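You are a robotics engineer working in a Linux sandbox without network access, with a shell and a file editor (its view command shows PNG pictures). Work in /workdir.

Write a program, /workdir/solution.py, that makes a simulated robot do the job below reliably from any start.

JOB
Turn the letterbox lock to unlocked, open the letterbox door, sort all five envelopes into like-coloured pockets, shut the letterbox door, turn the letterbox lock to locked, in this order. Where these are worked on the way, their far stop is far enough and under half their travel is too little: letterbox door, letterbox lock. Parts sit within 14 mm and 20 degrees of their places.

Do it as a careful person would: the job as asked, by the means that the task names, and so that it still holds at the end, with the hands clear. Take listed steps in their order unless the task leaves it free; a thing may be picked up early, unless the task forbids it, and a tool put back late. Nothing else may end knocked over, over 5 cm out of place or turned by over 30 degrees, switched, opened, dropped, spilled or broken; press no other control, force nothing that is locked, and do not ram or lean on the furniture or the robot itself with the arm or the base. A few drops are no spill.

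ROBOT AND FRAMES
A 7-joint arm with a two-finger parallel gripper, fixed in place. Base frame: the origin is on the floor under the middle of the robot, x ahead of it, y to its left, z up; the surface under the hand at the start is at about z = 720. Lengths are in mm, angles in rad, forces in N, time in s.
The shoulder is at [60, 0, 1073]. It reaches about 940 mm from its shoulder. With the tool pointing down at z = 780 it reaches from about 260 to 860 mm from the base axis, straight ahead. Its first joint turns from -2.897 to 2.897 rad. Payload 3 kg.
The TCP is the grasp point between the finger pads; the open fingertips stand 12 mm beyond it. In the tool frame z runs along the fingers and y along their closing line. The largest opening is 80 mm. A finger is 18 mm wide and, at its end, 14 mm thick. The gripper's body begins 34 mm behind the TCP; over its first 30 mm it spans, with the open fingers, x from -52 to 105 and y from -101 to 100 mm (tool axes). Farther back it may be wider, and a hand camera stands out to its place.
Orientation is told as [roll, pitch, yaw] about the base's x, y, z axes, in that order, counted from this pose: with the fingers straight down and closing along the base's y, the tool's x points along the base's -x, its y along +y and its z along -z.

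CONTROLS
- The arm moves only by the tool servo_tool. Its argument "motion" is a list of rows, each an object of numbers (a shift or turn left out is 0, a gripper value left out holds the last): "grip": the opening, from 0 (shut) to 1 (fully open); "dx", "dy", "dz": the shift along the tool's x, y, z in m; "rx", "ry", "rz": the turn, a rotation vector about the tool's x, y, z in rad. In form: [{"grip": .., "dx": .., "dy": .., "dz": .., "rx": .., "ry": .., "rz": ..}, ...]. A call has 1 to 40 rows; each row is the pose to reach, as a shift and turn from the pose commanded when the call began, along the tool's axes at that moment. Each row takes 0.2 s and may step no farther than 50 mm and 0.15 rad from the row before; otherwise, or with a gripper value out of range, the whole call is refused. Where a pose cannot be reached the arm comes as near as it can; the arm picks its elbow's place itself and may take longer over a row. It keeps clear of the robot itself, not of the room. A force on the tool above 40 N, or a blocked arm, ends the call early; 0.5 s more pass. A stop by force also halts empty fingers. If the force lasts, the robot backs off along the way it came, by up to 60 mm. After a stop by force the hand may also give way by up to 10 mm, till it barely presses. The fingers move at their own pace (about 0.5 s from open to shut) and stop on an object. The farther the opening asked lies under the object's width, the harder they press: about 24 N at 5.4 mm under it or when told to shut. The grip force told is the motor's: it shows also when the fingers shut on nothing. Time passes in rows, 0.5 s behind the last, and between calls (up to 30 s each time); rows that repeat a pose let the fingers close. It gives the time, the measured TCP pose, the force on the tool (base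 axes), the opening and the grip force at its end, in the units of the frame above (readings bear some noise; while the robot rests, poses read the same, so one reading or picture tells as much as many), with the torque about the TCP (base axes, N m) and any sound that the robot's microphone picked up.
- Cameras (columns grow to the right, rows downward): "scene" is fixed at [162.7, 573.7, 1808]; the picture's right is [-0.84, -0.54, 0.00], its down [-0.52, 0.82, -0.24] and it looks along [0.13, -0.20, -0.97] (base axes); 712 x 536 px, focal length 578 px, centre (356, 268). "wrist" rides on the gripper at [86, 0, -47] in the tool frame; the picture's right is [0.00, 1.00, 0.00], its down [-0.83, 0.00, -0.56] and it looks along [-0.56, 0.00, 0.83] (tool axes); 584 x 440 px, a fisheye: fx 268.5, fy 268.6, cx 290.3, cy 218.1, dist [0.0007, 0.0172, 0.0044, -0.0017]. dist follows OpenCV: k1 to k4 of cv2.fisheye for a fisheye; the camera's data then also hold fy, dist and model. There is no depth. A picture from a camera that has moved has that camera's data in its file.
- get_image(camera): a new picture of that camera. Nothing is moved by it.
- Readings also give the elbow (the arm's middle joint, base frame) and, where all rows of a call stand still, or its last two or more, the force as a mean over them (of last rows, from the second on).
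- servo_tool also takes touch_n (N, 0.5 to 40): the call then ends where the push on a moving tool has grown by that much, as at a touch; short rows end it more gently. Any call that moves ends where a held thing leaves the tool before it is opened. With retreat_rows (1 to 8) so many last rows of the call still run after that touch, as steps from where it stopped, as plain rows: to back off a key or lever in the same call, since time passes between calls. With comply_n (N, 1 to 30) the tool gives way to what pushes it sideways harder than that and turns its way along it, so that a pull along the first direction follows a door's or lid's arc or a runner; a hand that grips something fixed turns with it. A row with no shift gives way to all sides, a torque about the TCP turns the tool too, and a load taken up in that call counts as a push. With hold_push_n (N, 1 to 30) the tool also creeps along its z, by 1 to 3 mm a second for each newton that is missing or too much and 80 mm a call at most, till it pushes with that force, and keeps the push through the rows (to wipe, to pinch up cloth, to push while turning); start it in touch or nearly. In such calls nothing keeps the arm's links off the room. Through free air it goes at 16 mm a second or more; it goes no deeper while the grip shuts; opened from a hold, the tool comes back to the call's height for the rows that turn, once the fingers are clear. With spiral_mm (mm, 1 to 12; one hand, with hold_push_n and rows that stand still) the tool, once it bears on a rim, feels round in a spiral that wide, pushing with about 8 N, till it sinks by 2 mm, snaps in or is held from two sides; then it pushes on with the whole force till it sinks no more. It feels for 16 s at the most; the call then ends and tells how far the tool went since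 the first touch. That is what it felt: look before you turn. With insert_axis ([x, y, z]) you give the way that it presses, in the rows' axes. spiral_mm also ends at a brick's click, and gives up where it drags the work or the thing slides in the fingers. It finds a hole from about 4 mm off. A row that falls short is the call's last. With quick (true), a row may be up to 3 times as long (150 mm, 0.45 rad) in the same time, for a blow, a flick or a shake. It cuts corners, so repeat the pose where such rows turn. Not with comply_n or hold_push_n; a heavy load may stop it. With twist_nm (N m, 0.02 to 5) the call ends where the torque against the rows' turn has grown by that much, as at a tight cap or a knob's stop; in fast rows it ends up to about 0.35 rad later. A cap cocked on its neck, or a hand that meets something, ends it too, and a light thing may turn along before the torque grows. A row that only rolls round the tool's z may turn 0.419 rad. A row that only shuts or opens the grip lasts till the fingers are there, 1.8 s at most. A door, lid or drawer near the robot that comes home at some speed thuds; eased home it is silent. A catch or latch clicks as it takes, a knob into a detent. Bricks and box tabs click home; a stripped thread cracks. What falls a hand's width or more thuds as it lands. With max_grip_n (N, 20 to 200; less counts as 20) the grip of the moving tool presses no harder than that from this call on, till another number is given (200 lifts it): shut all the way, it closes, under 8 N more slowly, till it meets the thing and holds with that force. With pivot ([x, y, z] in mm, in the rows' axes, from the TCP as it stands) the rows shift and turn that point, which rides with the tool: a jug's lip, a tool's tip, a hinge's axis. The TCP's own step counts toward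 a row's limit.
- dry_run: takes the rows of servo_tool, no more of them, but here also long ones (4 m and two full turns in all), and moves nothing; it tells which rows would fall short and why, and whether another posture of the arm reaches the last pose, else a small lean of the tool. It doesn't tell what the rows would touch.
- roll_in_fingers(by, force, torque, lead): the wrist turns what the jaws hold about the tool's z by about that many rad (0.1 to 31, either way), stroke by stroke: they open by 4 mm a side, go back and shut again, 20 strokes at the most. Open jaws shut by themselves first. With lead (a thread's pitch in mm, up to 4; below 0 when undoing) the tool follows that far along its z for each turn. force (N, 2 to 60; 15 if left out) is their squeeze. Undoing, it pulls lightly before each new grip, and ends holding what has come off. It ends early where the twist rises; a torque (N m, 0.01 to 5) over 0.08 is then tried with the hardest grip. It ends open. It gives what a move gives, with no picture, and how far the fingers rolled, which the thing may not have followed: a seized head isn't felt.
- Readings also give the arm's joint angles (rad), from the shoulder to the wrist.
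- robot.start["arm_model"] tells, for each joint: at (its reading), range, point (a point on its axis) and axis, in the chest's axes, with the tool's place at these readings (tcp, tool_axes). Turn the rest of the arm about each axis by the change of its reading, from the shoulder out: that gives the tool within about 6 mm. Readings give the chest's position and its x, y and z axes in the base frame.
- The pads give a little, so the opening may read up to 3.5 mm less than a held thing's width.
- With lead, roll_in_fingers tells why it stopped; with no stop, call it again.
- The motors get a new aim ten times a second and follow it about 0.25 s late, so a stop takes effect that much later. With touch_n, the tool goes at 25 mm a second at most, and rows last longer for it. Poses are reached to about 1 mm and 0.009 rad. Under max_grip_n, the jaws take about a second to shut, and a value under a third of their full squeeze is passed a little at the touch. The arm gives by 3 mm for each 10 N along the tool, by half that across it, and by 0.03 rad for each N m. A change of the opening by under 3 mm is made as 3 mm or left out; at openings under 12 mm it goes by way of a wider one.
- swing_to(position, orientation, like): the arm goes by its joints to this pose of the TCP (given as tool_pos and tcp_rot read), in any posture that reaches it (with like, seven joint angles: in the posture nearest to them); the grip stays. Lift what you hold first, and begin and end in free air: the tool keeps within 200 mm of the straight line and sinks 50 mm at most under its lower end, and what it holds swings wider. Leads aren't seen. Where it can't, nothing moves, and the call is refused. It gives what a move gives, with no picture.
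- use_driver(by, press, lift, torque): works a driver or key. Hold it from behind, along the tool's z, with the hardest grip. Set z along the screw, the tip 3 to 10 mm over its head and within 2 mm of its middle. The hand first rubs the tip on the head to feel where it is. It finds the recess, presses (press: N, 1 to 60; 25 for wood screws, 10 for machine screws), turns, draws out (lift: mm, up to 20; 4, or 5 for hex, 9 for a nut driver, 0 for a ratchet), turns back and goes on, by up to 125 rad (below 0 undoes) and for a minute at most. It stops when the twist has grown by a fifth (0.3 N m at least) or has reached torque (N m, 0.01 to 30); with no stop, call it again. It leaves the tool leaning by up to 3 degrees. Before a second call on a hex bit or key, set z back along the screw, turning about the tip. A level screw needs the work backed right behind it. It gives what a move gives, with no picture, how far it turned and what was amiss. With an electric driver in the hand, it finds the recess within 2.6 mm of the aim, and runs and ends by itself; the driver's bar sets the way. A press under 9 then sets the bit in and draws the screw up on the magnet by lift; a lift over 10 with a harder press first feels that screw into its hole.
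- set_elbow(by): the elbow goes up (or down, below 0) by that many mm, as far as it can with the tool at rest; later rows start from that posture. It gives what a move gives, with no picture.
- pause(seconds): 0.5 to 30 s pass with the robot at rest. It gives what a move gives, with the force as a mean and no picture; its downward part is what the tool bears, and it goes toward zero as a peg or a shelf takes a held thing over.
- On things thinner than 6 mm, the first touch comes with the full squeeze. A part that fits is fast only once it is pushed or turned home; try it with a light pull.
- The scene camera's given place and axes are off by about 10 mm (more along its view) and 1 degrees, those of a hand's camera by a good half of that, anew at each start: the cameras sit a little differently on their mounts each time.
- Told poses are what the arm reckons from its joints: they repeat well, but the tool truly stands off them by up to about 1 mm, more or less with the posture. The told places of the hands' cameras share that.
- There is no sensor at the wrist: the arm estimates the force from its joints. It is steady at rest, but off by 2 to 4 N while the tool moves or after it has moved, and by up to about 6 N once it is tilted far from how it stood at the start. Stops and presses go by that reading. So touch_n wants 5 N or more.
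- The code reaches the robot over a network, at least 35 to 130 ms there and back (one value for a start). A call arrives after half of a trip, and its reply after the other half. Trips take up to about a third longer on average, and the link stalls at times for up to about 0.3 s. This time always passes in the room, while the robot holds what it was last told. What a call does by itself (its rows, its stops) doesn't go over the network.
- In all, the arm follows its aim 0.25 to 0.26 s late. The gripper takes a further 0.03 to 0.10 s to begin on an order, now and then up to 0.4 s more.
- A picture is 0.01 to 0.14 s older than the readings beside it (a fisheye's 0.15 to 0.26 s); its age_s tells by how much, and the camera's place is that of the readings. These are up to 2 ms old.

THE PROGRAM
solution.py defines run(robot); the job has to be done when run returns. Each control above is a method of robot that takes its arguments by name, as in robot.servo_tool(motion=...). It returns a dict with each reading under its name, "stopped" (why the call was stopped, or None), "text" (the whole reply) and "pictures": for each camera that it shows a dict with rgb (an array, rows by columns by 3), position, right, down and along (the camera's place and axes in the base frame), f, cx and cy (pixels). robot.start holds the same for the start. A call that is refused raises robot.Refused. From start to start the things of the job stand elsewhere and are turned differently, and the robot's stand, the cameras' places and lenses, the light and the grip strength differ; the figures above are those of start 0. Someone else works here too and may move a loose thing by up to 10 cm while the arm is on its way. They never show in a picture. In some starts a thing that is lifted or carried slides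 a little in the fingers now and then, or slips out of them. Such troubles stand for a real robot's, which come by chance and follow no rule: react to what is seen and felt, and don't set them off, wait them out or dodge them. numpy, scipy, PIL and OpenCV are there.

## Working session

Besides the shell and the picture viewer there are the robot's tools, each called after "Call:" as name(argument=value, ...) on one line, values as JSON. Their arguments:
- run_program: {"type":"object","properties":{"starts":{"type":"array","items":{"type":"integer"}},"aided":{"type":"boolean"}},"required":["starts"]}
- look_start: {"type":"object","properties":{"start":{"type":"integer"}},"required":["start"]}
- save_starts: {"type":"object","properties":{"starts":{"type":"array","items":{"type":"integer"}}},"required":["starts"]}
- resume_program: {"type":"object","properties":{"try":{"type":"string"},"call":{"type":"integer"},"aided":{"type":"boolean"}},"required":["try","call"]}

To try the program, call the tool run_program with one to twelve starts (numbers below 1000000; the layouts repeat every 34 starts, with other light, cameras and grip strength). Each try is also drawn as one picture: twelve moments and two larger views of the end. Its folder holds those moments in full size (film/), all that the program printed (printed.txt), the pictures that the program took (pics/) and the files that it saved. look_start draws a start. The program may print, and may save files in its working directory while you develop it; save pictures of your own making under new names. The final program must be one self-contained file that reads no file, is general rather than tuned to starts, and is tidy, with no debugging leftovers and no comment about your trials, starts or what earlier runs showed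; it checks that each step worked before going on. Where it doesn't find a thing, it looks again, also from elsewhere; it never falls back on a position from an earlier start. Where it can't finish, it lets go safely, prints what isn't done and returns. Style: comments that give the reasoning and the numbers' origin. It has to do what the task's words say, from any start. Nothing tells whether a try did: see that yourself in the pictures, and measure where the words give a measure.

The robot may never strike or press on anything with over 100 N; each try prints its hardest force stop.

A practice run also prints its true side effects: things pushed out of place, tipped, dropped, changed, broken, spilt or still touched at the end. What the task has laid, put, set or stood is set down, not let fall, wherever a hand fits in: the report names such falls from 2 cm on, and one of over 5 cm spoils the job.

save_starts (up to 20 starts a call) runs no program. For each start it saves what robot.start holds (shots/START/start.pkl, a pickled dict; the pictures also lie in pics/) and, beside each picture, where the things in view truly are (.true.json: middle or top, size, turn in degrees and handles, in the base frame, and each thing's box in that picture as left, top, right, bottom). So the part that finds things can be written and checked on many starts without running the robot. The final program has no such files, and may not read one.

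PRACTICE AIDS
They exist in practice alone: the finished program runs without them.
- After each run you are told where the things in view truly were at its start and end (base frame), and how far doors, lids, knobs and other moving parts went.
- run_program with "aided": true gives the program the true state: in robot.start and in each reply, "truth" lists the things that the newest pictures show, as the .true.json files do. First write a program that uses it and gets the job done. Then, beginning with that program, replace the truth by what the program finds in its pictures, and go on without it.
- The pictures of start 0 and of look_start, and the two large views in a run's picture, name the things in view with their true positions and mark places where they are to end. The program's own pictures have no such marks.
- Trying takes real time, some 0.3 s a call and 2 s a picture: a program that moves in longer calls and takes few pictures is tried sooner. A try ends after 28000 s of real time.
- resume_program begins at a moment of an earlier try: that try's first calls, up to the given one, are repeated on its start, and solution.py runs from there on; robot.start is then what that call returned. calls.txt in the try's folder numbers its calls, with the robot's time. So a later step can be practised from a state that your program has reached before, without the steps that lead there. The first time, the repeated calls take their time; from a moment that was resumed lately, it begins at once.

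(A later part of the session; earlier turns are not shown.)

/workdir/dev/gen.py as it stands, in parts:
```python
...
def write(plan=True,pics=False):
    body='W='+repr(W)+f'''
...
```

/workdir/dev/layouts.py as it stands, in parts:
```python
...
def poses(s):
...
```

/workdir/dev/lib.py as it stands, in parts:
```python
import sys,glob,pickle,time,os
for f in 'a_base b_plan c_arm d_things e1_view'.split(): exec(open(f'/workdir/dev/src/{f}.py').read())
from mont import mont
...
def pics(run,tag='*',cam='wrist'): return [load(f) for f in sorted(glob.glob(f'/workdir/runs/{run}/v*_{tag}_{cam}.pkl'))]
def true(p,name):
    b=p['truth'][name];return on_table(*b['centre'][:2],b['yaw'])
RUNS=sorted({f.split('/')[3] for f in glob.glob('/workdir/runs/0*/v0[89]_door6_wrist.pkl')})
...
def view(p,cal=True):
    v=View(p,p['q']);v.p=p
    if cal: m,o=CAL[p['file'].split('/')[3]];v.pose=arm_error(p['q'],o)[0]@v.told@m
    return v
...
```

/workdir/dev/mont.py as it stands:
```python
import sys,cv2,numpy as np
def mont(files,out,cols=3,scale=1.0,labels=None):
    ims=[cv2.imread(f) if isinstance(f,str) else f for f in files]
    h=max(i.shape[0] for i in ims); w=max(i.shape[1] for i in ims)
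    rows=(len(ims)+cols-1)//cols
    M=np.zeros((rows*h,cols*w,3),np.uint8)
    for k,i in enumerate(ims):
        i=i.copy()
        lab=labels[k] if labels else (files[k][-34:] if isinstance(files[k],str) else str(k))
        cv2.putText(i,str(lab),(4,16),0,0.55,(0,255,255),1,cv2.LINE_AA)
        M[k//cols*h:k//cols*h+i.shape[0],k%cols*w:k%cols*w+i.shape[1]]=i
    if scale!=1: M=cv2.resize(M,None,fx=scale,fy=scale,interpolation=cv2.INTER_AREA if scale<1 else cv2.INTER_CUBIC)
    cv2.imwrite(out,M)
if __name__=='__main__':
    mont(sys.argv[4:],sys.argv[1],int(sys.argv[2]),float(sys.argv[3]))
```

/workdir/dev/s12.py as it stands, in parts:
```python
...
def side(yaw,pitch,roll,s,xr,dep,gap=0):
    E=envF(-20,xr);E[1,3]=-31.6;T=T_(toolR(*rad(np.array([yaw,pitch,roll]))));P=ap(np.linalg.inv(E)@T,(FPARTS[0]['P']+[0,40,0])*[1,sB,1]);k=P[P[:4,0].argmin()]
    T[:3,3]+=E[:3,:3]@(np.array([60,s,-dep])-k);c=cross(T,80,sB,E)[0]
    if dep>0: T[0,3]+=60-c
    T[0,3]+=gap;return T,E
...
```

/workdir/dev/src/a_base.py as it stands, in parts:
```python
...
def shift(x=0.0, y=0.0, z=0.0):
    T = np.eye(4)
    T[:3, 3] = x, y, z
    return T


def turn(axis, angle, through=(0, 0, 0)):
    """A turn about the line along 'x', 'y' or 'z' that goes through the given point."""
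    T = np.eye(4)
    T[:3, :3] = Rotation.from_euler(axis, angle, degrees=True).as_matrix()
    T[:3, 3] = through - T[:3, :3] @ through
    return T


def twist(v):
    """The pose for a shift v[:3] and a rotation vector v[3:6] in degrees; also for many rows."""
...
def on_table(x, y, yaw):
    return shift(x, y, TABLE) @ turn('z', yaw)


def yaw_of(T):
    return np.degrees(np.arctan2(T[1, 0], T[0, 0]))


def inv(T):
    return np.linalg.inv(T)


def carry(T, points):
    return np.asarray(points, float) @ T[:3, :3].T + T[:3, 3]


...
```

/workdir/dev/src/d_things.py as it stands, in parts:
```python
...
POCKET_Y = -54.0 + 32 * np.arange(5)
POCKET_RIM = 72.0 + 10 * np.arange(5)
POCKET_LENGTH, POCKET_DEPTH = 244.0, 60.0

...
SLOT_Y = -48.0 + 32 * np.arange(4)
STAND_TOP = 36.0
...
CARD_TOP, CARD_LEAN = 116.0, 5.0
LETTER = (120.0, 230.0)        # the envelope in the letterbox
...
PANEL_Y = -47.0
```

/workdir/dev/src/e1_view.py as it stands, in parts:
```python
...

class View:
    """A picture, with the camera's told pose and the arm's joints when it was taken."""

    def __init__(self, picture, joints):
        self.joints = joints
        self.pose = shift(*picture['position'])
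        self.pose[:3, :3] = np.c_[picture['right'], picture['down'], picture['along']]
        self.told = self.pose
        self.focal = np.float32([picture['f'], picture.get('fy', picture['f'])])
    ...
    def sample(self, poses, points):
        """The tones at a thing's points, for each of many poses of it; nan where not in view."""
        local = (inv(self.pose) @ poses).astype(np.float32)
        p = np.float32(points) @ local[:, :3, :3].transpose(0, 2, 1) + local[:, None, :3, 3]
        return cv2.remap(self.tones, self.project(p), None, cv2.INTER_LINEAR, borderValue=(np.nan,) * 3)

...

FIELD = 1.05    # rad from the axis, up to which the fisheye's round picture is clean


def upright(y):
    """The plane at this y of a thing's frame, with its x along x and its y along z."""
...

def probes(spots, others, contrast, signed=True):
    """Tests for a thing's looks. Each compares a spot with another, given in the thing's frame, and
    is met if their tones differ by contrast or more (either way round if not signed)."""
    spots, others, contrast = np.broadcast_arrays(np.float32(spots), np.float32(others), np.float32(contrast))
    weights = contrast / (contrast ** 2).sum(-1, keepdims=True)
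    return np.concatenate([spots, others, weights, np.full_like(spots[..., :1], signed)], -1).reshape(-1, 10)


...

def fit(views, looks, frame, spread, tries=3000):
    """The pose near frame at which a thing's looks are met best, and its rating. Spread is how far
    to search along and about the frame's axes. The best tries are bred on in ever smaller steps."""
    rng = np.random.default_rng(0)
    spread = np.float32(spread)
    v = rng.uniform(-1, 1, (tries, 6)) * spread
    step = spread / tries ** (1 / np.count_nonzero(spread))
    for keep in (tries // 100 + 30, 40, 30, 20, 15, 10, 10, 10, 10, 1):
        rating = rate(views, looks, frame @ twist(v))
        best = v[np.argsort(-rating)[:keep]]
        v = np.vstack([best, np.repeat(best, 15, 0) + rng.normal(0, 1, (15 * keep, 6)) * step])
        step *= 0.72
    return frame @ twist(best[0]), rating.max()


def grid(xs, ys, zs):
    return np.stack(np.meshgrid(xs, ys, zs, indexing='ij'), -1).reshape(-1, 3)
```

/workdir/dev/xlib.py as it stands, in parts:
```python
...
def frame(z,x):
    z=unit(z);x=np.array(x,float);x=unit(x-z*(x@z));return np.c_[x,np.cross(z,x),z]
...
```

View /workdir/dev/m1.png

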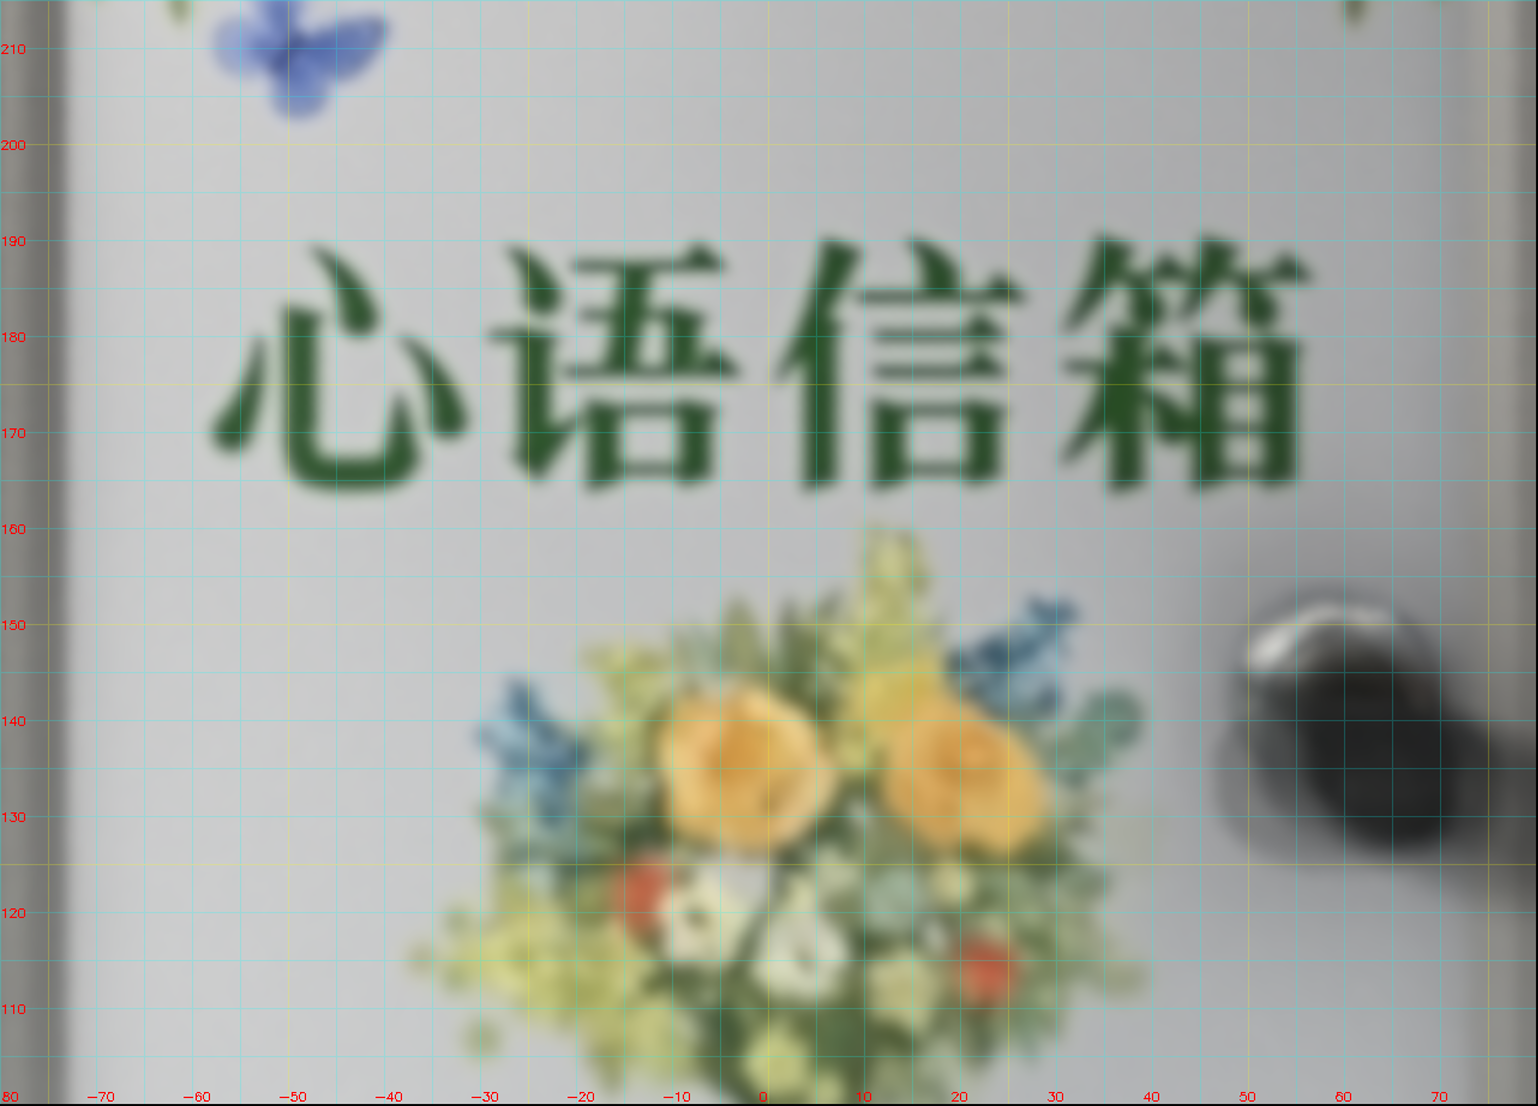

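```bash
cd /workdir/dev; python - <<'E'
s=open('src/d_things.py').read()
s=s.replace("POCKET_LENGTH, POCKET_DEPTH = 244.0, 60.0","POCKET_LENGTH, POCKET_DEPTH = 238.0, 60.0")
open('src/d_things.py','w').write(s)
E
cat > src/e2_looks.py <<'E'

# ------------------------------------------------------------------ how the things look

# Tones against the grey of the desk and the letterbox, as measured in the wrist camera's pictures.
LIGHT, RED, YELLOW = X, Y, Z = np.eye(3)
COLOURS = {'brown': (0, 0.2, 0.43), 'red': (0, 0.67, 0.42), 'purple': (0, 0.2, -0.25),
           'orange': (0, 0.41, 0.76), 'teal': (0, -0.45, -0.2)}
POCKETS = ('brown', 'red', 'purple', 'orange', 'teal')    # from the lowest to the highest
SLOTS = ('purple', 'teal', 'red', 'orange')
WOOD = np.array([0, 0.28, 0.5])


def edge(points, inward, contrast, gaps, signed=True):
    """Probes across an edge. Narrow gaps make the fit exact; wide ones lead to it from afar."""
    return np.vstack([probes(points + gap * inward, points - gap * inward, contrast, signed) for gap in gaps])


def line(points, across, contrast):
    """Probes for a thin line that differs from what lies on either side of it."""
    return np.vstack([probes(points, points + side * across, contrast) for side in (-1, 1)])


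def door_from_afar():
    """The painted panel's patches of colour against blank spots near them: x, z, x, z, contrast."""
    patches = [(x, 177, 0.6 * x, 201, c) for x in (-45, -15, 13, 44) for c in (-0.25 * LIGHT, -0.1 * RED)]  # lettering
    patches += [(x, z, blank, 100, 0.35 * YELLOW) for x, z, blank in                                       # bouquet
                ((-3, 135, -52), (20, 135, 52), (-20, 115, -52), (3, 110, 52))]
    patches += [(-60, 235, -25, 230, 0.2 * YELLOW), (60, 235, 25, 230, 0.2 * YELLOW),                      # twigs
                (-49, 209, -25, 210, -0.15 * YELLOW), (0, 82, 35, 70, 0.12 * YELLOW),                      # butterfly, stems
                (60, 137, 55, 105, -0.8 * LIGHT), (60, 137, 60, 205, -0.8 * LIGHT),                        # key
                (-35, 268, -25, 225, -0.5 * LIGHT), (35, 268, 25, 225, -0.5 * LIGHT)]                      # letter slot
    return np.vstack([probes((x, PANEL_Y, z), (u, PANEL_Y, v), c) for x, z, u, v, c in patches])


def door_from_near():
    strokes = grid((-48.6, -24.2, -17.2, -7.3, 5.6, 12.6, 22.6, 37.3, 46, 53.6), PANEL_Y, 169.5)
    gap = grid((-91.7, 91.7), -50, np.arange(50, 240, 30))
    return np.vstack([door_from_afar(), line(strokes, 3 * X, -1.2 * LIGHT), line(gap, 2 * X, -0.5 * LIGHT),
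                      line(grid((-46, -43, -40), PANEL_Y, 165.8), 3 * Z, -1.2 * LIGHT),
                      line(np.array([(-13, PANEL_Y, 121.5), (23, PANEL_Y, 114)]), 5 * X, 0.6 * RED),
                      edge(grid((-50, -25, 0, 25, 50), -48.5, 36.5), Z, 0.3 * LIGHT, (2,))])


def open_box():
    """Light metal rails against the shade behind or below them, and two screw holes in the back wall."""
    heights, widths = np.arange(60, 250, 30), np.arange(-60, 61, 30)
    holes = grid((-70.3, 70.3), 47, 196)
    return np.vstack([edge(grid(-90, 37, heights), -X, 0.25 * LIGHT, (2,)),
                      edge(grid(90, 37, heights), X, 0.25 * LIGHT, (2,)),
                      edge(grid(91.5, -50, heights - 30), X, 0.2 * LIGHT, (1.5,)),
                      edge(grid(widths, -50, 277), Z, 0.6 * LIGHT, (1.5,)),
                      line(grid(widths, -50, 13), 7 * Z, 0.25 * LIGHT),
                      probes([(97, -50, 283), (97, -50, 13)], [(85, -50, 283), (85, -50, 13)], -0.3 * LIGHT),
                      line(holes, 5 * X, LIGHT), line(holes, 5 * Z, LIGHT)])


def key_looks():
    """The black bow, about its own middle: dark within its faces and its rim, lighter beyond them."""
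    angles = np.radians(np.arange(0, 360, 30))
    ring = np.c_[np.cos(angles), np.sin(angles), 0 * angles]
    return np.vstack([probes(ring * 10.5 + side * 1.8 * Z, ring * 12.5 + side * 4.2 * Z, -LIGHT) for side in (-1, 1)])


def rack_from_afar():
    tones = np.array([COLOURS[c] for c in POCKETS])
    spots = np.array([grid((-95, 0, 95), y, z) for y, z in zip(POCKET_Y, POCKET_RIM)])
    return np.vstack([probes(spots[1:], spots[:-1], 0.8 * np.diff(tones, axis=0)[:, None]),
                      probes(spots[:, ::2], spots[:, ::2] * (1.55, 1, 1), 0.8 * tones[:, None])])


def rack_from_near():
    """The rims, 3 mm wide, catch more light than what lies below them on either side."""
    looks = [rack_from_afar()]
    for colour, y, z in zip(POCKETS, POCKET_Y, POCKET_RIM):
        looks.append(line(grid(np.linspace(-100, 100, 5), (y - 8.5, y + 8.5), z), 3.5 * Y, 0.7 * LIGHT))
        for end in (-1, 1):
            spots = grid(end * 120.5, (y - 4, y + 4), z)
            looks += [probes(spots, spots - end * 4 * X, 0.7 * LIGHT), probes(spots, spots + end * 4 * X, COLOURS[colour])]
    return np.vstack(looks)


def card_in_slot(slot, lean=CARD_LEAN):
    """The middle of a card's top edge in the stand's frame. It leans about the slot's middle."""
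    return shift(0, SLOT_Y[slot], 21) @ turn('x', -lean) @ shift(z=CARD_TOP - 21)


def moved(looks, T):
    return np.c_[carry(T, looks[:, :3]), carry(T, looks[:, 3:6]), looks[:, 6:]]


def card_looks(colour):
    """A standing card about the middle of its top edge, against wood or desk."""
    contrast = 0.8 * (COLOURS[colour] - WOOD / 2)
    top = grid(np.linspace(-100, 100, 6), 0, -1)
    return np.vstack([line(top, 2.5 * Y, contrast), line(top, 7 * Y, contrast)]
                     + [probes(grid(end * 106, 0, (-2, -10)), grid(end * 114, 0, (2, -10)), contrast) for end in (-1, 1)])


def stand_from_afar():
    tones = np.array([COLOURS[c] for c in SLOTS])
    spots = np.array([carry(card_in_slot(slot), grid((-85, 0, 85), 0, -12)) for slot in range(4)])
    return np.vstack([probes(spots[1:], spots[:-1], 0.7 * np.diff(tones, axis=0)[:, None]),
                      probes(spots[:, ::2], spots[:, ::2] * (1.7, 1, 1), 0.7 * tones[:, None]),
                      probes(grid((-100, 100), (-32, 32), STAND_TOP), grid((-150, 150), (-32, 32), STAND_TOP), 0.6 * WOOD)])


def stand_from_near(cards):
    """The wooden block with the cards that are still in it and the dark slots of the others."""
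    looks = [edge(grid(end * 118, (-32, 0, 32), STAND_TOP), -end * X, WOOD, (2, 8)) for end in (-1, 1)]
    looks += [edge(grid((-80, 0, 80), side * 58, STAND_TOP), -side * Y, WOOD, (2, 8)) for side in (-1, 1)]
    for slot, colour in enumerate(SLOTS):
        looks.append(moved(card_looks(colour), cards[slot]) if slot in cards else
                     line(grid((-90, -30, 30, 90), SLOT_Y[slot], STAND_TOP), 4 * Y, -0.7 * LIGHT))
    return np.vstack(looks)


def letter_looks(sides):
    """The brown letter in the frame of letter_frame, by its top edge and its right or both long edges."""
    down = np.arange(-15, -190, -25)
    looks = [edge(grid(np.arange(-10, -120, -20), 0, 0), -Y, 0.35 * YELLOW, (1.5, 5)),
             edge(grid(0, down, 0), -X, 0.35 * YELLOW, (1.5, 5, 15)),
             edge(grid(-LETTER[0], down, 0), X, 0.35 * YELLOW, (1.5, 5))]
    return np.vstack(looks[:1 + sides])
E
sed -i "s/e1_view'/e1_view e2_looks'/" lib.py
cat > w8.py <<'E'
exec(open('lib.py').read())
def err(T,F): D=inv(T)@F;return f'{D[0,3]:6.1f}{D[1,3]:6.1f}{yaw_of(D):7.1f}'
for r in RUNS[:8]:
    ps=[pics(r,t)[0] for t in('survey','survey45','survey10')];vs=[view(p,False) for p in ps];last=pics(r,'standtop')[0]
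    for name,looks in(('letterbox',door_from_afar()),('sorting rack',rack_from_afar()),('letter stand',stand_from_afar())):
        o='';t=time.time()
        for V in([vs[0]],[vs[1]],[vs[2]],vs):
            F,q=fit(V,looks,on_table(550,300,0),(350,550,0,0,0,180),150000);o+=f' |{err(true(last,name),F)} q{q:.2f}'
        print(r[4:],name[-5:],o,f'{time.time()-t:.0f}s',flush=True)
E
python w8.py
```

```text
start15 erbox  |   2.0   0.2   -2.1 q0.98 |   0.7  -0.4   -1.3 q0.98 |  19.4  -5.3   -1.6 q0.90 |   2.0  -0.0   -2.6 q0.94 4s
start15  rack  |  15.4  -3.7   -0.9 q1.00 |  19.1  -2.6   -0.6 q1.00 |  19.1   1.3   -1.2 q1.00 |  18.7  -0.1   -1.1 q1.00 4s
start15 stand  | -20.6   2.8   -0.2 q0.92 | -20.0   1.1    0.5 q0.99 | -11.7  -2.0    0.2 q0.91 | -11.5   1.3    0.7 q0.93 4s
start16 erbox  | 584.3-198.7  -68.1 q0.67 | -14.4   2.5   -2.9 q0.97 | -13.8  15.4   -1.5 q0.84 | -11.3   8.7   -2.8 q0.60 4s
start16  rack  |  14.1  -2.0   -0.1 q0.99 |  17.2   3.8    1.2 q0.99 |  25.4  -4.6    1.5 q0.99 |  17.2  -0.9    0.3 q0.98 4s
start16 stand  | -19.3   3.0   -0.6 q0.95 | -24.6  -4.1   -0.5 q0.93 |  -0.4  -6.8   -6.7 q0.94 | -26.1   0.0    1.4 q0.90 4s
start17 erbox  |  -4.1  14.9   -2.1 q0.98 | -15.1  12.2   -0.2 q0.96 | 529.2 -41.1  -82.3 q0.82 |  -2.6  12.3    0.9 q0.76 4s
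start17  rack  |  11.0  12.4   -0.9 q1.00 |  11.5   9.6   -0.4 q1.00 |   4.1  -1.7    0.2 q1.00 |  -6.8  -1.7   -0.1 q1.00 4s
start17 stand  | -15.0   5.3   -0.7 q0.91 | -14.4   4.5    2.2 q0.99 | -10.4  12.8    0.5 q0.91 | -12.3   5.2    0.6 q0.89 4s
start18 erbox  |  -4.5   2.7   -1.8 q0.95 |  -1.2   1.6   -3.8 q0.97 |   0.6  -3.9    2.5 q0.87 |   3.9   3.7   -3.2 q0.91 4s
start18  rack  |  22.7  -8.3    0.8 q0.95 |   3.9  -8.7    1.6 q1.00 |  25.3  -4.3   -0.8 q0.98 |  19.8  -4.3    0.7 q0.96 4s
start18 stand  | -34.4 -13.1    1.1 q0.93 |  -5.2  -4.2   -5.8 q0.90 |  17.7 -14.6   -0.6 q0.94 | -20.4   7.2    0.5 q0.87 4s
start19 erbox  | 344.1  27.1   25.0 q0.74 |  13.2  -7.8    4.4 q0.78 |   5.8  -8.2    2.2 q0.80 |  12.2  -9.2    2.8 q0.55 4s
start19  rack  | -19.8 -10.7    0.0 q1.00 |  -7.7  -8.6    0.4 q1.00 | -16.8 -12.3    0.2 q1.00 |  -8.8 -11.0    0.1 q1.00 4s
start19 stand  | -14.1  -7.2    0.7 q0.93 | -16.4 -20.8   -1.9 q0.91 |-160.7 269.2 -166.6 q0.88 | -12.5 -18.8   -4.0 q0.85 4s
start20 erbox  | 554.2 -36.0  106.3 q0.70 |   3.0  11.4   -2.6 q0.95 | 503.4-295.0 -168.7 q0.75 |   9.5   9.4   -0.9 q0.49 4s
start20  rack  |  -0.5  11.4    1.3 q1.00 |  -9.0   6.8   -0.3 q1.00 |  19.3  14.1    0.0 q0.96 |  -4.7  14.3    3.2 q0.93 4s
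start20 stand  |  -3.4  -5.0   -7.4 q0.95 | -10.4   3.7   -2.0 q0.93 |   1.8  -4.2   -6.9 q0.88 |  -3.6  -4.6   -7.2 q0.90 4s
start21 erbox  | 233.6 -57.6   63.5 q0.73 |  11.0  -8.7   -8.7 q0.98 |   6.1 -12.3    0.8 q0.88 |  10.9  -8.2   -7.4 q0.62 4s
start21  rack  | -16.1  -6.9    0.3 q1.00 | -24.5   0.3    0.5 q1.00 | -22.4  -3.6   -0.9 q1.00 | -23.5  -2.4   -0.3 q1.00 4s
start21 stand  |  21.7 -11.8   -2.2 q0.94 | -13.1  -7.3    0.5 q0.91 |  14.5 -20.9    0.3 q0.97 |  19.4   0.4    0.9 q0.91 4s
start4 erbox  |  -4.3   5.6   -0.7 q0.80 |  -0.6  -2.7   -1.6 q0.94 | 406.7-174.5   24.2 q0.70 |  -4.6   4.0   -0.6 q0.58 4s
start4  rack  | -11.4   5.4   -0.1 q1.00 | -29.3   8.1   -0.4 q1.00 | -14.9  -0.5   -0.7 q1.00 | -21.4   1.9    0.8 q0.99 4s
start4 stand  | -16.8   6.6   -0.1 q0.99 | -14.9  -4.8    3.6 q0.91 |  14.2 -14.1   -0.4 q0.95 | -10.3   3.6   -0.0 q0.83 4s
```

```bash
cd /workdir/dev; python - <<'E'
s=open('src/e1_view.py').read()
a=s.index("def probes(");b=s.index("def fit(")
s=s[:a]+'''def probes(spots, others, contrast):
    """Tests for a thing's looks. Each compares a spot with another, given in the thing's frame. It
    is met if the first differs from the second by about contrast or more, in lightness or in hue."""
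    return np.concatenate(np.broadcast_arrays(spots, others, contrast), -1, dtype=np.float32).reshape(-1, 9)


def rate(views, looks, poses):
    """How well a thing's looks are met at each of these poses: near 1 if fully, 0 by chance."""
    points, contrast = np.vstack([looks[:, :3], looks[:, 3:6]]), looks[:, 6:]
    size = np.linalg.norm(contrast, axis=1)
    heeded = np.where(contrast[:, :1] != 0, LIGHT, RED + YELLOW).astype(np.float32)
    total = np.zeros(len(poses))
    for view in views:
        for i in range(0, len(poses), 2000):
            d = np.subtract(*np.split(view.sample(poses[i:i + 2000], points), 2, 1)) * heeded
            met = np.einsum('npk,pk->np', d, contrast) / size / np.sqrt(np.einsum('npk,npk->np', d, d) + size ** 2 / 6)
            total[i:i + 2000] += np.nan_to_num(met).mean(1)
    return total / len(views)


'''+s[b:]
s=s.replace("FIELD = 1.05    # rad from the axis, up to which the fisheye's round picture is clean\n\n\n","")
s=s.replace("class View:","FIELD = 1.05    # rad from its axis, up to which the fisheye's round picture is clean\nLIGHT, RED, YELLOW = X, Y, Z = np.eye(3)\n\n\nclass View:")
open('src/e1_view.py','w').write(s)
s=open('src/e2_looks.py').read()
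s=s.replace("LIGHT, RED, YELLOW = X, Y, Z = np.eye(3)\n","").replace(", signed=True):","):").replace("contrast, signed) for","contrast) for")
s=s.replace("(-0.25 * LIGHT, -0.1 * RED)","(-0.25 * LIGHT, (0, -0.1, 0.1))")
open('src/e2_looks.py','w').write(s)
E
cat > w9.py <<'E'
exec(open('lib.py').read())
np.set_printoptions(precision=2)
for name,looks in(('letterbox',door_from_afar()),('sorting rack',rack_from_afar()),('letter stand',stand_from_afar())):
    D=[]
    for r in RUNS[:8]:
        last=pics(r,'standtop')[0]
        for p in pics(r,'survey45')+pics(r,'survey10')[:name!='letterbox']:
            v=view(p);D.append(np.subtract(*np.split(v.sample(true(last,name)[None],np.vstack([looks[:,:3],looks[:,3:6]]))[0],2)))
    for l,m,s in zip(looks,np.nanmedian(D,0),np.nanstd(D,0)):
        if name=='letterbox' or l[0]>=0: print(l[:3].round(),l[6:],m,s)
E
python w9.py; python w8.py
```

```text
[-45. -47. 177.] [-0.25 -0.   -0.  ] [-0.14 -0.06  0.03] [0.42 0.04 0.01]
[-45. -47. 177.] [ 0.  -0.1  0.1] [-0.14 -0.06  0.03] [0.42 0.04 0.01]
[-15. -47. 177.] [-0.25 -0.   -0.  ] [-0.32 -0.11  0.06] [0.06 0.02 0.01]
[-15. -47. 177.] [ 0.  -0.1  0.1] [-0.32 -0.11  0.06] [0.06 0.02 0.01]
[ 13. -47. 177.] [-0.25 -0.   -0.  ] [-0.16 -0.06  0.04] [0.09 0.02 0.01]
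[ 13. -47. 177.] [ 0.  -0.1  0.1] [-0.16 -0.06  0.04] [0.09 0.02 0.01]
[ 44. -47. 177.] [-0.25 -0.   -0.  ] [-0.44 -0.14  0.09] [0.06 0.03 0.02]
[ 44. -47. 177.] [ 0.  -0.1  0.1] [-0.44 -0.14  0.09] [0.06 0.03 0.02]
[ -3. -47. 135.] [0.   0.   0.35] [-0.23  0.17  0.53] [0.02 0.03 0.05]
[ 20. -47. 135.] [0.   0.   0.35] [-0.16  0.17  0.52] [0.03 0.04 0.09]
[-20. -47. 115.] [0.   0.   0.35] [-0.22  0.01  0.32] [0.04 0.02 0.04]
[  3. -47. 110.] [0.   0.   0.35] [-0.24 -0.04  0.25] [0.07 0.01 0.03]
[-60. -47. 235.] [0.  0.  0.2] [-0.3  -0.03  0.25] [0.14 0.01 0.08]
[ 60. -47. 235.] [0.  0.  0.2] [-0.35 -0.03  0.26] [0.03 0.01 0.03]
[-49. -47. 209.] [-0.   -0.   -0.15] [-0.24 -0.06 -0.21] [0.11 0.03 0.1 ]
[  0. -47.  82.] [0.   0.   0.12] [-0.42 -0.08  0.1 ] [0.08 0.02 0.02]
[ 60. -47. 137.] [-0.8 -0.  -0. ] [-1.18  0.01  0.03] [0.19 0.02 0.03]
[ 60. -47. 137.] [-0.8 -0.  -0. ] [-1.2   0.01  0.03] [0.16 0.02 0.02]
[-35. -47. 268.] [-0.5 -0.  -0. ] [-1.16 -0.01  0.03] [0.45 0.02 0.04]
[ 35. -47. 268.] [-0.5 -0.  -0. ] [-1.21  0.01  0.06] [0.32 0.04 0.07]
[  0. -22.  82.] [ 0.    0.38 -0.01] [-0.21  0.57 -0.1 ] [0.12 0.13 0.11]
[ 95. -22.  82.] [ 0.    0.38 -0.01] [-0.17  0.6  -0.11] [0.16 0.1  0.14]
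[ 0. 10. 92.] [ 0.   -0.38 -0.54] [ 0.32 -0.57 -0.86] [0.24 0.13 0.12]
[95. 10. 92.] [ 0.   -0.38 -0.54] [ 0.34 -0.58 -0.85] [0.2  0.09 0.1 ]
[  0.  42. 102.] [0.   0.17 0.81] [-0.08  0.26  1.31] [0.17 0.08 0.23]
[ 95.  42. 102.] [0.   0.17 0.81] [-0.1   0.26  1.4 ] [0.13 0.05 0.28]
[  0.  74. 112.] [ 0.   -0.69 -0.77] [-0.01 -1.18 -1.29] [0.21 0.18 0.25]
[ 95.  74. 112.] [ 0.   -0.69 -0.77] [-0.   -1.28 -1.38] [0.18 0.22 0.31]
[ 95. -54.  72.] [0.   0.16 0.34] [-0.87  0.23  0.51] [0.27 0.14 0.28]
[ 95. -22.  82.] [0.   0.54 0.34] [-0.87  0.87  0.51] [0.42 0.37 0.26]
[95. 10. 92.] [ 0.    0.16 -0.2 ] [-0.59  0.25 -0.27] [0.41 0.12 0.16]
[ 95.  42. 102.] [0.   0.33 0.61] [-0.57  0.54  1.  ] [0.4  0.26 0.52]
[ 95.  74. 112.] [ 0.   -0.36 -0.16] [-0.78 -0.59 -0.29] [0.46 0.32 0.14]
[  0.  -9. 104.] [ 0.   -0.46  0.04] [-0.54 -0.68  0.01] [0.09 0.05 0.02]
[ 85.  -9. 104.] [ 0.   -0.46  0.04] [-0.38 -0.41 -0.02] [0.08 0.03 0.03]
[  0.  23. 104.] [0.   0.78 0.43] [-0.19  1.23  0.72] [0.05 0.06 0.04]
[ 85.  23. 104.] [0.   0.78 0.43] [0.04 0.37 0.09] [0.08 0.1  0.09]
[  0.  55. 104.] [ 0.   -0.18  0.24] [ 0.2  -0.32  0.34] [0.05 0.02 0.04]
[ 85.  55. 104.] [ 0.   -0.18  0.24] [-0.03  0.16  0.32] [0.08 0.08 0.04]
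[ 85. -41. 104.] [ 0.    0.14 -0.17] [-0.15  0.2   0.02] [0.15 0.03 0.07]
[ 85.  -9. 104.] [ 0.   -0.31 -0.14] [-0.46 -0.2  -0.02] [0.16 0.05 0.08]
[ 85.  23. 104.] [0.   0.47 0.29] [-0.45  0.17  0.09] [0.11 0.08 0.06]
[ 85.  55. 104.] [0.   0.29 0.53] [-0.47  0.32  0.42] [0.14 0.02 0.04]
[100. -32.  36.] [0.   0.17 0.3 ] [-0.12  0.2  -0.16] [0.31 0.02 0.18]
[100.  32.  36.] [0.   0.17 0.3 ] [-0.97  0.63  0.42] [0.34 0.36 0.22]
start15 erbox  |   1.5   0.1   -1.7 q0.91 |  -3.1   0.7   -2.5 q0.93 |  18.9  -5.2   -1.1 q0.85 |   1.3  -0.1   -1.8 q0.89 3s
start15  rack  |   7.2  -2.7   -1.1 q0.98 |  19.8  -2.6   -1.0 q0.98 |  19.9  -0.2   -1.3 q0.97 |  19.0  -1.0   -1.0 q0.97 4s
start15 stand  |  -6.4   0.6    1.2 q0.85 | -20.1   0.5    0.8 q0.95 | -11.8  -2.2   -0.0 q0.89 | -13.0   0.6    0.8 q0.89 3s
start16 erbox  | 322.5-337.0 -138.5 q0.65 | -16.1   3.6   -2.3 q0.91 | -13.8  15.6   -1.5 q0.78 | -12.9   9.6   -1.7 q0.56 3s
start16  rack  |   4.5  -2.6   -1.0 q0.95 |   0.6   3.8   -0.3 q0.95 |   9.1  -3.3    0.4 q0.94 |   6.4  -0.6    0.1 q0.94 4s
start16 stand  |   4.6  -9.8   -1.8 q0.90 | -25.9  -6.9   -0.3 q0.90 |   0.2  -6.1   -6.6 q0.90 | -25.2  -1.2    1.0 q0.86 3s
start17 erbox  |  -5.2  15.3   -2.9 q0.93 | -16.4  13.0   -1.0 q0.89 | 413.5  27.1    2.9 q0.75 |  -2.2  12.1    0.7 q0.72 3s
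start17  rack  |  10.5  12.6   -1.0 q0.97 |  -8.5  10.6   -0.1 q0.97 |  -2.9  -1.3   -0.5 q0.97 |   9.4  11.9   -0.2 q0.97 4s
start17 stand  |   9.2  -0.0    2.3 q0.83 | -11.2   5.8    1.9 q0.95 | -10.8  12.1    0.5 q0.88 | -11.3   3.0    1.7 q0.85 4s
start18 erbox  |  -4.1   2.6   -2.0 q0.90 |  -5.2   1.2   -2.4 q0.92 |   1.9  -5.2    1.4 q0.82 |  -3.1   1.8   -2.4 q0.86 3s
start18  rack  |  27.0 -16.6   -5.9 q0.91 |  14.3  -9.0    0.4 q0.97 |  25.9  -2.3    0.1 q0.95 |  18.9  -4.8    0.4 q0.93 4s
start18 stand  | -35.1 -11.5    1.0 q0.87 |  -5.2  -4.0   -6.0 q0.87 |  17.9 -14.0   -0.4 q0.90 | -20.1   6.2    0.0 q0.84 3s
start19 erbox  | 346.2  28.1   24.2 q0.70 |  12.9  -7.7    4.8 q0.75 |   6.1  -8.4    1.9 q0.75 |  14.9  -9.3    1.8 q0.52 3s
start19  rack  | -19.7 -11.0   -0.0 q0.98 |  -4.7  -7.7    0.4 q0.97 | -15.5 -13.4    0.3 q0.97 |  -8.6 -10.9    0.2 q0.97 4s
start19 stand  | -14.4  -8.5   -0.3 q0.90 | -16.3 -17.9   -3.0 q0.86 | -12.9 -20.9   -2.2 q0.76 | -13.5 -14.7    5.1 q0.83 4s
start20 erbox  | 882.5  52.4  120.9 q0.62 |   3.5  10.9   -2.8 q0.90 | 503.3-295.3 -168.6 q0.66 | 424.6-102.1  -34.4 q0.50 3s
start20  rack  |   0.5  11.1    1.0 q0.97 |  -5.6   9.0   -1.9 q0.96 |  19.0  13.3    0.4 q0.91 |  -9.3  12.6    1.3 q0.88 4s
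start20 stand  |  -6.4  -9.6   -2.7 q0.90 |  -9.9   4.1   -2.4 q0.90 |   1.4  -4.3   -7.3 q0.85 |  -3.5  -4.6   -7.0 q0.86 4s
start21 erbox  | 254.3-274.3  -35.8 q0.63 |  -0.1  -6.5   -2.5 q0.92 |   6.4 -12.3    0.2 q0.82 |   0.2  -7.7   -2.5 q0.58 3s
start21  rack  | -17.0  -7.1    0.6 q0.98 | -23.7  -0.3    0.9 q0.97 | -23.9  -5.0    1.0 q0.98 | -24.1  -4.2    0.2 q0.97 4s
start21 stand  |  20.3 -11.8   -2.3 q0.90 | -13.7  -7.4    0.6 q0.89 |  15.6 -19.7    0.9 q0.94 |  19.9  -0.5    1.1 q0.87 3s
start4 erbox  |  -5.1   5.9   -0.5 q0.76 |  -0.8  -2.7   -1.8 q0.89 | 482.4-241.0 -149.8 q0.65 |  -4.4   3.7   -0.6 q0.56 3s
start4  rack  |  -9.0   5.3   -0.1 q0.97 | -27.6   8.0   -0.3 q0.97 | -17.0   0.2    0.5 q0.98 | -19.5   1.5    1.3 q0.96 3s
start4 stand  | -16.7   6.5   -0.2 q0.94 | -14.6  -4.5    3.6 q0.88 |  13.7 -14.1   -0.5 q0.91 |  15.9   0.3    1.7 q0.80 3s
```

```bash
cd /workdir/dev; python - <<'E'
s=open('src/e2_looks.py').read()
s=s.replace("(0, -0.1, 0.1))","(0, -0.1, 0.06))").replace("for x in (-45, -15, 13, 44)","for x in (-48, -15, 13, 44)")
s=s.replace("""grid((-95, 0, 95), y, z)""","""grid((-110, 0, 110), y, z)""").replace("(1.55, 1, 1)","(1.3, 1, 1)")
s=s.replace("""    spots = np.array([carry(card_in_slot(slot), grid((-85, 0, 85), 0, -12)) for slot in range(4)])
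    return np.vstack([probes(spots[1:], spots[:-1], 0.7 * np.diff(tones, axis=0)[:, None]),
                      probes(spots[:, ::2], spots[:, ::2] * (1.7, 1, 1), 0.7 * tones[:, None]),
                      probes(grid((-100, 100), (-32, 32), STAND_TOP), grid((-150, 150), (-32, 32), STAND_TOP), 0.6 * WOOD)])
""","""    spots = np.array([carry(card_in_slot(slot), grid((-95, 0, 70), 0, -12)) for slot in range(4)])    # not on the stamps
    return np.vstack([probes(spots[1:], spots[:-1], 0.7 * np.diff(tones, axis=0)[:, None]),
                      probes(spots[:, ::2], spots[:, ::2] + grid((-40, 65), 0, 0), 0.7 * tones[:, None])])
""")
open('src/e2_looks.py','w').write(s)
E
cat > w10.py <<'E'
exec(open('lib.py').read())
def err(T,F): D=inv(T)@F;return f'{D[0,3]:5.1f}{D[1,3]:5.1f}{yaw_of(D):5.1f}'
rng=np.random.default_rng(1)
def off(T,s=1): return T@twist(rng.uniform(-1,1,6)*(20*s,20*s,0,0,0,6*s))
def show(r,ps,name,looks,cal=True):
    o=''
    for p in ps:
        T=true(p,name);F,q=fit([view(p,cal)],looks(p) if callable(looks) else looks,off(T),(30,30,0,0,0,9),10000);o+=f'|{p["tag"][-7:]:>7s}{err(T,F)} {q:.2f}'
    print(r[9:],o,flush=True)
w=sys.argv[1]
for r in RUNS[:8]:
  try:
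    if w=='door': show(r,pics(r,'door[017]')+pics(r,'key')+pics(r,'keyleft'),'letterbox',door_from_near())
    if w=='raw': show(r,pics(r,'door[01]'),'letterbox',door_from_near(),False)
    if w=='open': show(r,pics(r,'open*')+pics(r,'prehook')+pics(r,'tipped')+pics(r,'prepinch')+pics(r,'empty'),'letterbox',open_box())
    if w=='rack': show(r,pics(r,'racktop')+pics(r,'rack[140]')+pics(r,'rackafter4')+pics(r,'rackend'),'sorting rack',rack_from_near())
    if w=='stand':
        left={'standtop':(0,1,2,3),'stand2':(0,1,2,3),'stand0':(0,1,3),'stand3':(1,3),'stand1':(1,),'presteep':()}
        show(r,pics(r,'stand*')+pics(r,'presteep'),'letter stand',lambda p:stand_from_near({i:card_in_slot(i) for i in left[p['tag']]}))
  except IndexError: pass
E
for w in door raw open rack stand; do echo $w; python w10.py $w; done
```

```text
door
15 |  door0 -0.2  2.6  0.3 0.83|  door1  1.3  0.4 -1.3 0.78|  door7  0.4  1.9 -0.1 0.76|    key -1.8  1.0  2.3 0.71|    key -1.2  1.3 -0.5 0.78|keyleft -1.0  1.6 -0.1 0.81|keyleft -3.4 -1.5  4.8 0.45
16 |  door0 -2.2  2.2  0.1 0.81|  door1 -2.6  0.3 -0.2 0.72|  door7 -2.1  1.0  0.6 0.70|    key -3.5 -0.0  1.7 0.68|    key -2.9  0.1 -0.4 0.77|keyleft -2.0 -0.6 -0.3 0.80|keyleft -2.5  0.5  1.5 0.48
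17 |  door0 -0.1  3.5  0.2 0.86|  door1 -0.4  2.0 -0.6 0.82|  door7 -0.2  2.7  0.5 0.79|    key -2.0  2.5  1.6 0.69|    key -0.6  2.5 -0.7 0.82|keyleft  0.1  1.5 -0.5 0.82|keyleft -1.7  2.6  0.3 0.51
18 |  door0  0.5  4.3 -0.1 0.76|  door1  0.8  2.3 -1.2 0.73|  door7  0.9  3.4 -0.3 0.68|    key  0.1  3.5  0.2 0.68|    key  0.9  3.1 -0.2 0.77|    key  0.1  3.4  0.2 0.75|keyleft  1.8  2.6 -0.9 0.74|keyleft  0.5  3.3  0.0 0.66|keyleft  0.3  4.6 -0.0 0.48
19 |  door0  1.0  2.6  0.4 0.84|  door1  1.4  0.9 -0.8 0.76|  door7  1.3  1.8 -0.0 0.75|    key  0.1  1.6  1.2 0.73|    key  0.4  1.6 -0.0 0.80|keyleft  0.9  2.0  0.2 0.83|keyleft -2.8 -1.1  4.5 0.49
20 |  door0 -0.3  2.9  0.1 0.80|  door1 -0.1  1.0 -1.0 0.71|  door7 -0.0  2.0 -0.6 0.67|    key -1.2  2.0  1.5 0.69|    key -0.7  1.9  0.1 0.78|keyleft -0.3  2.8  0.6 0.80|keyleft -1.3  0.3  2.8 0.43
21 |  door0  1.0  1.2  0.1 0.83|  door1  0.3 -0.2 -0.7 0.82|  door7  1.2  0.2 -0.2 0.76|    key -2.0 -0.6  2.7 0.74|    key -0.3 -0.5 -0.3 0.81|keyleft -0.8  0.2  0.1 0.84|keyleft -0.4  1.0 -1.0 0.47
4 |  door0 -0.4  2.4  0.2 0.82|  door1 -0.3 -0.3 -0.8 0.79|  door7 -0.3  0.6  0.3 0.75|    key -2.5  1.6  1.3 0.68|keyleft -1.6  1.5 -0.3 0.82
raw
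15 |  door0 -2.6  6.5 -0.6 0.84|  door1 -4.7  3.3 -1.3 0.79
16 |  door0 -6.9 -2.6  0.3 0.81|  door1 -4.9 -5.8  0.7 0.71
17 |  door0 -1.2  6.0 -0.7 0.55|  door1 -9.5 10.9  2.7 0.56
18 |  door0 -7.5  6.9  5.2 0.66|  door1 -6.8  6.5 -1.4 0.67
19 |  door0  0.4 -7.8  4.3 0.67|  door1  7.2 -2.3 -1.6 0.65
20 |  door0  6.4  9.7 -1.1 0.71|  door1 -2.0 12.8 -0.1 0.60
21 |  door0 -3.3 -7.8  7.7 0.64|  door1 -3.1  8.8  0.4 0.62
4 |  door0 -6.1  9.2  0.8 0.75|  door1 -9.9  3.3 -0.7 0.70
open
15 | opened -0.3  1.5  0.4 0.82|   open -0.7  1.9  0.2 0.89|prehook  0.3  1.8 -0.5 0.67| tipped -0.7  2.1 -1.1 0.67|repinch -0.4  1.1 -0.0 0.82|  empty -1.1 -0.7 -1.1 0.78
16 | opened -3.2 -0.5 -1.6 0.86|   open -1.6  0.3 -0.1 0.91|prehook -2.3 -0.5  0.9 0.70| tipped  1.7  0.3 -2.0 0.58|repinch -1.5  0.6 -0.1 0.81|  empty -1.3 -1.2  1.0 0.83
17 | opened  0.4  0.4 -1.2 0.82|   open  0.9  1.1 -0.6 0.87|prehook  0.6  1.3 -1.2 0.62| tipped-23.6  1.6  2.0 0.50|repinch  1.4  0.1 -1.0 0.74|  empty  0.5 -0.2 -1.3 0.70
18 | opened  2.0  3.9  0.5 0.80|   open  1.8  4.2  0.3 0.84|prehook  1.9  4.3 -0.2 0.67| tipped  2.0  2.7 -1.1 0.64|repinch  2.4  2.3 -0.8 0.79|  empty  1.7  2.7 -0.4 0.78
19 | opened  0.6  0.3 -0.8 0.75|   open  1.1  0.6 -0.7 0.80|prehook  1.5  0.9 -0.8 0.76| tipped -0.9  2.2  0.2 0.50|repinch  1.0  0.8 -0.6 0.74|  empty  1.9 -0.8 -0.2 0.61
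20 | opened  0.1  0.0 -1.2 0.83|   open  0.5  0.4 -1.0 0.83|prehook  1.9  1.0 -0.7 0.83| tipped  1.8 -0.2 -0.5 0.58|repinch  1.2  0.4 -0.9 0.67|  empty  0.4 -1.0 -1.4 0.61
21 | opened -0.0 -0.2 -0.4 0.82|   open  0.2 -0.4 -0.4 0.86|prehook  0.6  0.8  0.0 0.81| tipped  1.7 -2.5 -0.3 0.62|repinch  0.3 -0.1 -0.3 0.78|  empty  0.4 -1.0 -0.4 0.79
4 | opened 15.5 -3.0  1.2 0.45|   open -1.4 -1.9  1.3 0.52|prehook  0.8 -1.3 -0.1 0.54| tipped -1.1 -0.8 -0.1 0.59|repinch 12.6 21.9-13.2 0.48|  empty -0.7 -2.6  0.3 0.49
rack
15 |racktop  1.7 -1.4 -0.1 0.72|  rack1  0.5 -2.1 -0.3 0.55|  rack4 -0.4  0.7 -0.7 0.27|  rack0  1.1 -3.8 -0.1 0.33|kafter4  0.8 -2.0 -0.2 0.52|rackend  1.3 -2.0 -0.2 0.49
16 |racktop  1.8  1.3  0.6 0.76|  rack1  2.8  1.9  0.7 0.58|  rack4  2.6 -7.0  0.8 0.23|  rack0  1.0  2.9  0.9 0.37|kafter4  2.4  1.2  0.5 0.46|rackend  2.9  1.1  0.5 0.47
17 |racktop  0.7 -1.2 -0.1 0.79|  rack1 -1.5 -1.7 -0.1 0.65|  rack4 -1.2 -1.2  0.6 0.35|  rack0 -1.4 -2.2  0.2 0.32|kafter4 -0.8  0.1 -0.4 0.44|rackend  0.6 -0.2 -0.4 0.45
18 |racktop -0.5  0.5  0.1 0.70|  rack1 -1.5  0.3 -0.3 0.57|  rack4 -0.8  1.2 -0.9 0.29|  rack0 -1.6 -2.3  1.1 0.37|kafter4 -0.6  0.3 -0.0 0.43|rackend -0.4  1.1 -0.1 0.42
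19 |racktop  1.5 -1.0 -0.2 0.77|  rack1  1.0 -1.5 -0.1 0.59|  rack4  0.3 -0.0 -0.2 0.43|  rack0  0.4 -2.7  0.1 0.27|kafter4  1.6 -0.4 -0.7 0.45|rackend  0.8 -0.1 -0.6 0.44
20 |racktop  1.9 -0.8  0.2 0.74|  rack1 -0.5 -1.3 -0.0 0.62|  rack4  0.6 -0.7  0.2 0.48|  rack0  2.4 -1.6  0.1 0.28|kafter4  1.5  0.7 -0.4 0.50|rackend  1.0  1.8 -0.3 0.47
21 |racktop  0.1 -1.4 -0.3 0.83|  rack1 -1.2 -2.1 -0.2 0.68|  rack4 -0.8 -2.9 -0.3 0.33|  rack0 -2.4  0.3 -0.3 0.21|kafter4 -0.4 -0.6 -0.4 0.54|rackend -1.1 -0.4 -0.5 0.53
4 |racktop  0.5 -0.5  0.5 0.80|  rack1 -2.1 -0.8  0.4 0.65|  rack4 -1.9  0.4  0.6 0.34|  rack0 -1.0 -1.8  1.2 0.26|kafter4 -0.1 -1.4  0.2 0.48|rackend -0.9 -1.6  0.5 0.51
stand
15 |tandtop  2.2 -1.2 -0.0 0.40| stand2 -1.0  0.8  0.1 0.49| stand0  0.6 -1.4 -0.0 0.57| stand3  1.1  1.5 -0.1 0.73| stand1  1.3  0.1 -0.4 0.87|resteep  3.8  0.5 -0.3 0.81
16 |tandtop -1.1 -0.4  1.0 0.40| stand2 -2.7  0.2  0.7 0.48| stand0 -2.2 -1.8  0.3 0.52| stand3 -0.9 -0.9  0.7 0.55| stand1 -0.3 -1.2  0.4 0.85|resteep -2.0 -1.6  0.4 0.81
17 |tandtop  0.6 -1.3 -0.1 0.48| stand2  2.7  0.6 -0.3 0.51| stand0 -0.6 -0.1  0.0 0.62| stand3  0.1  0.5  0.0 0.72| stand1  0.3  0.6 -0.1 0.87|resteep  0.8  0.3 -0.1 0.91
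18 |tandtop -0.1  1.7  0.0 0.39| stand2  1.3  2.4 -0.4 0.49| stand0 -0.6  0.7  0.3 0.54| stand3 -0.1  2.6  0.5 0.73| stand1  1.0  1.6  0.4 0.85| stand1  0.4  0.6 -0.5 0.85|resteep  3.5  0.5 -0.6 0.85
19 |tandtop  2.0  0.4 -0.0 0.40| stand2  1.8 -1.3 -0.3 0.47| stand0  2.2 -1.0 -0.1 0.58| stand3  0.5  0.9  0.3 0.70| stand1  2.9  0.0 -0.0 0.86|resteep  0.1 -0.6 -0.2 0.85
20 |tandtop  1.2 -0.4  0.1 0.37| stand2  1.1  0.6 -0.7 0.44| stand0  0.3 -1.7  0.3 0.53| stand3  2.7  0.3  0.5 0.68| stand1  1.6 -0.6 -0.0 0.83|resteep -1.3 -1.0 -0.0 0.82
21 |tandtop  2.0 -0.5  0.6 0.42| stand2  0.6  0.1  0.4 0.54| stand0  3.0 -2.0  0.1 0.59| stand3  2.9  0.3  0.3 0.70| stand1  2.5 -0.9  0.1 0.87|resteep  0.8 -3.4 -0.1 0.86
4 |tandtop -0.6 -0.7  0.9 0.41| stand2 -0.4 -0.5  0.1 0.48| stand0  0.4 -2.4  0.4 0.53| stand3  0.4 -1.1  0.3 0.69| stand1  1.0 -0.7  0.4 0.75|resteep -2.1 -1.3  0.1 0.90
```

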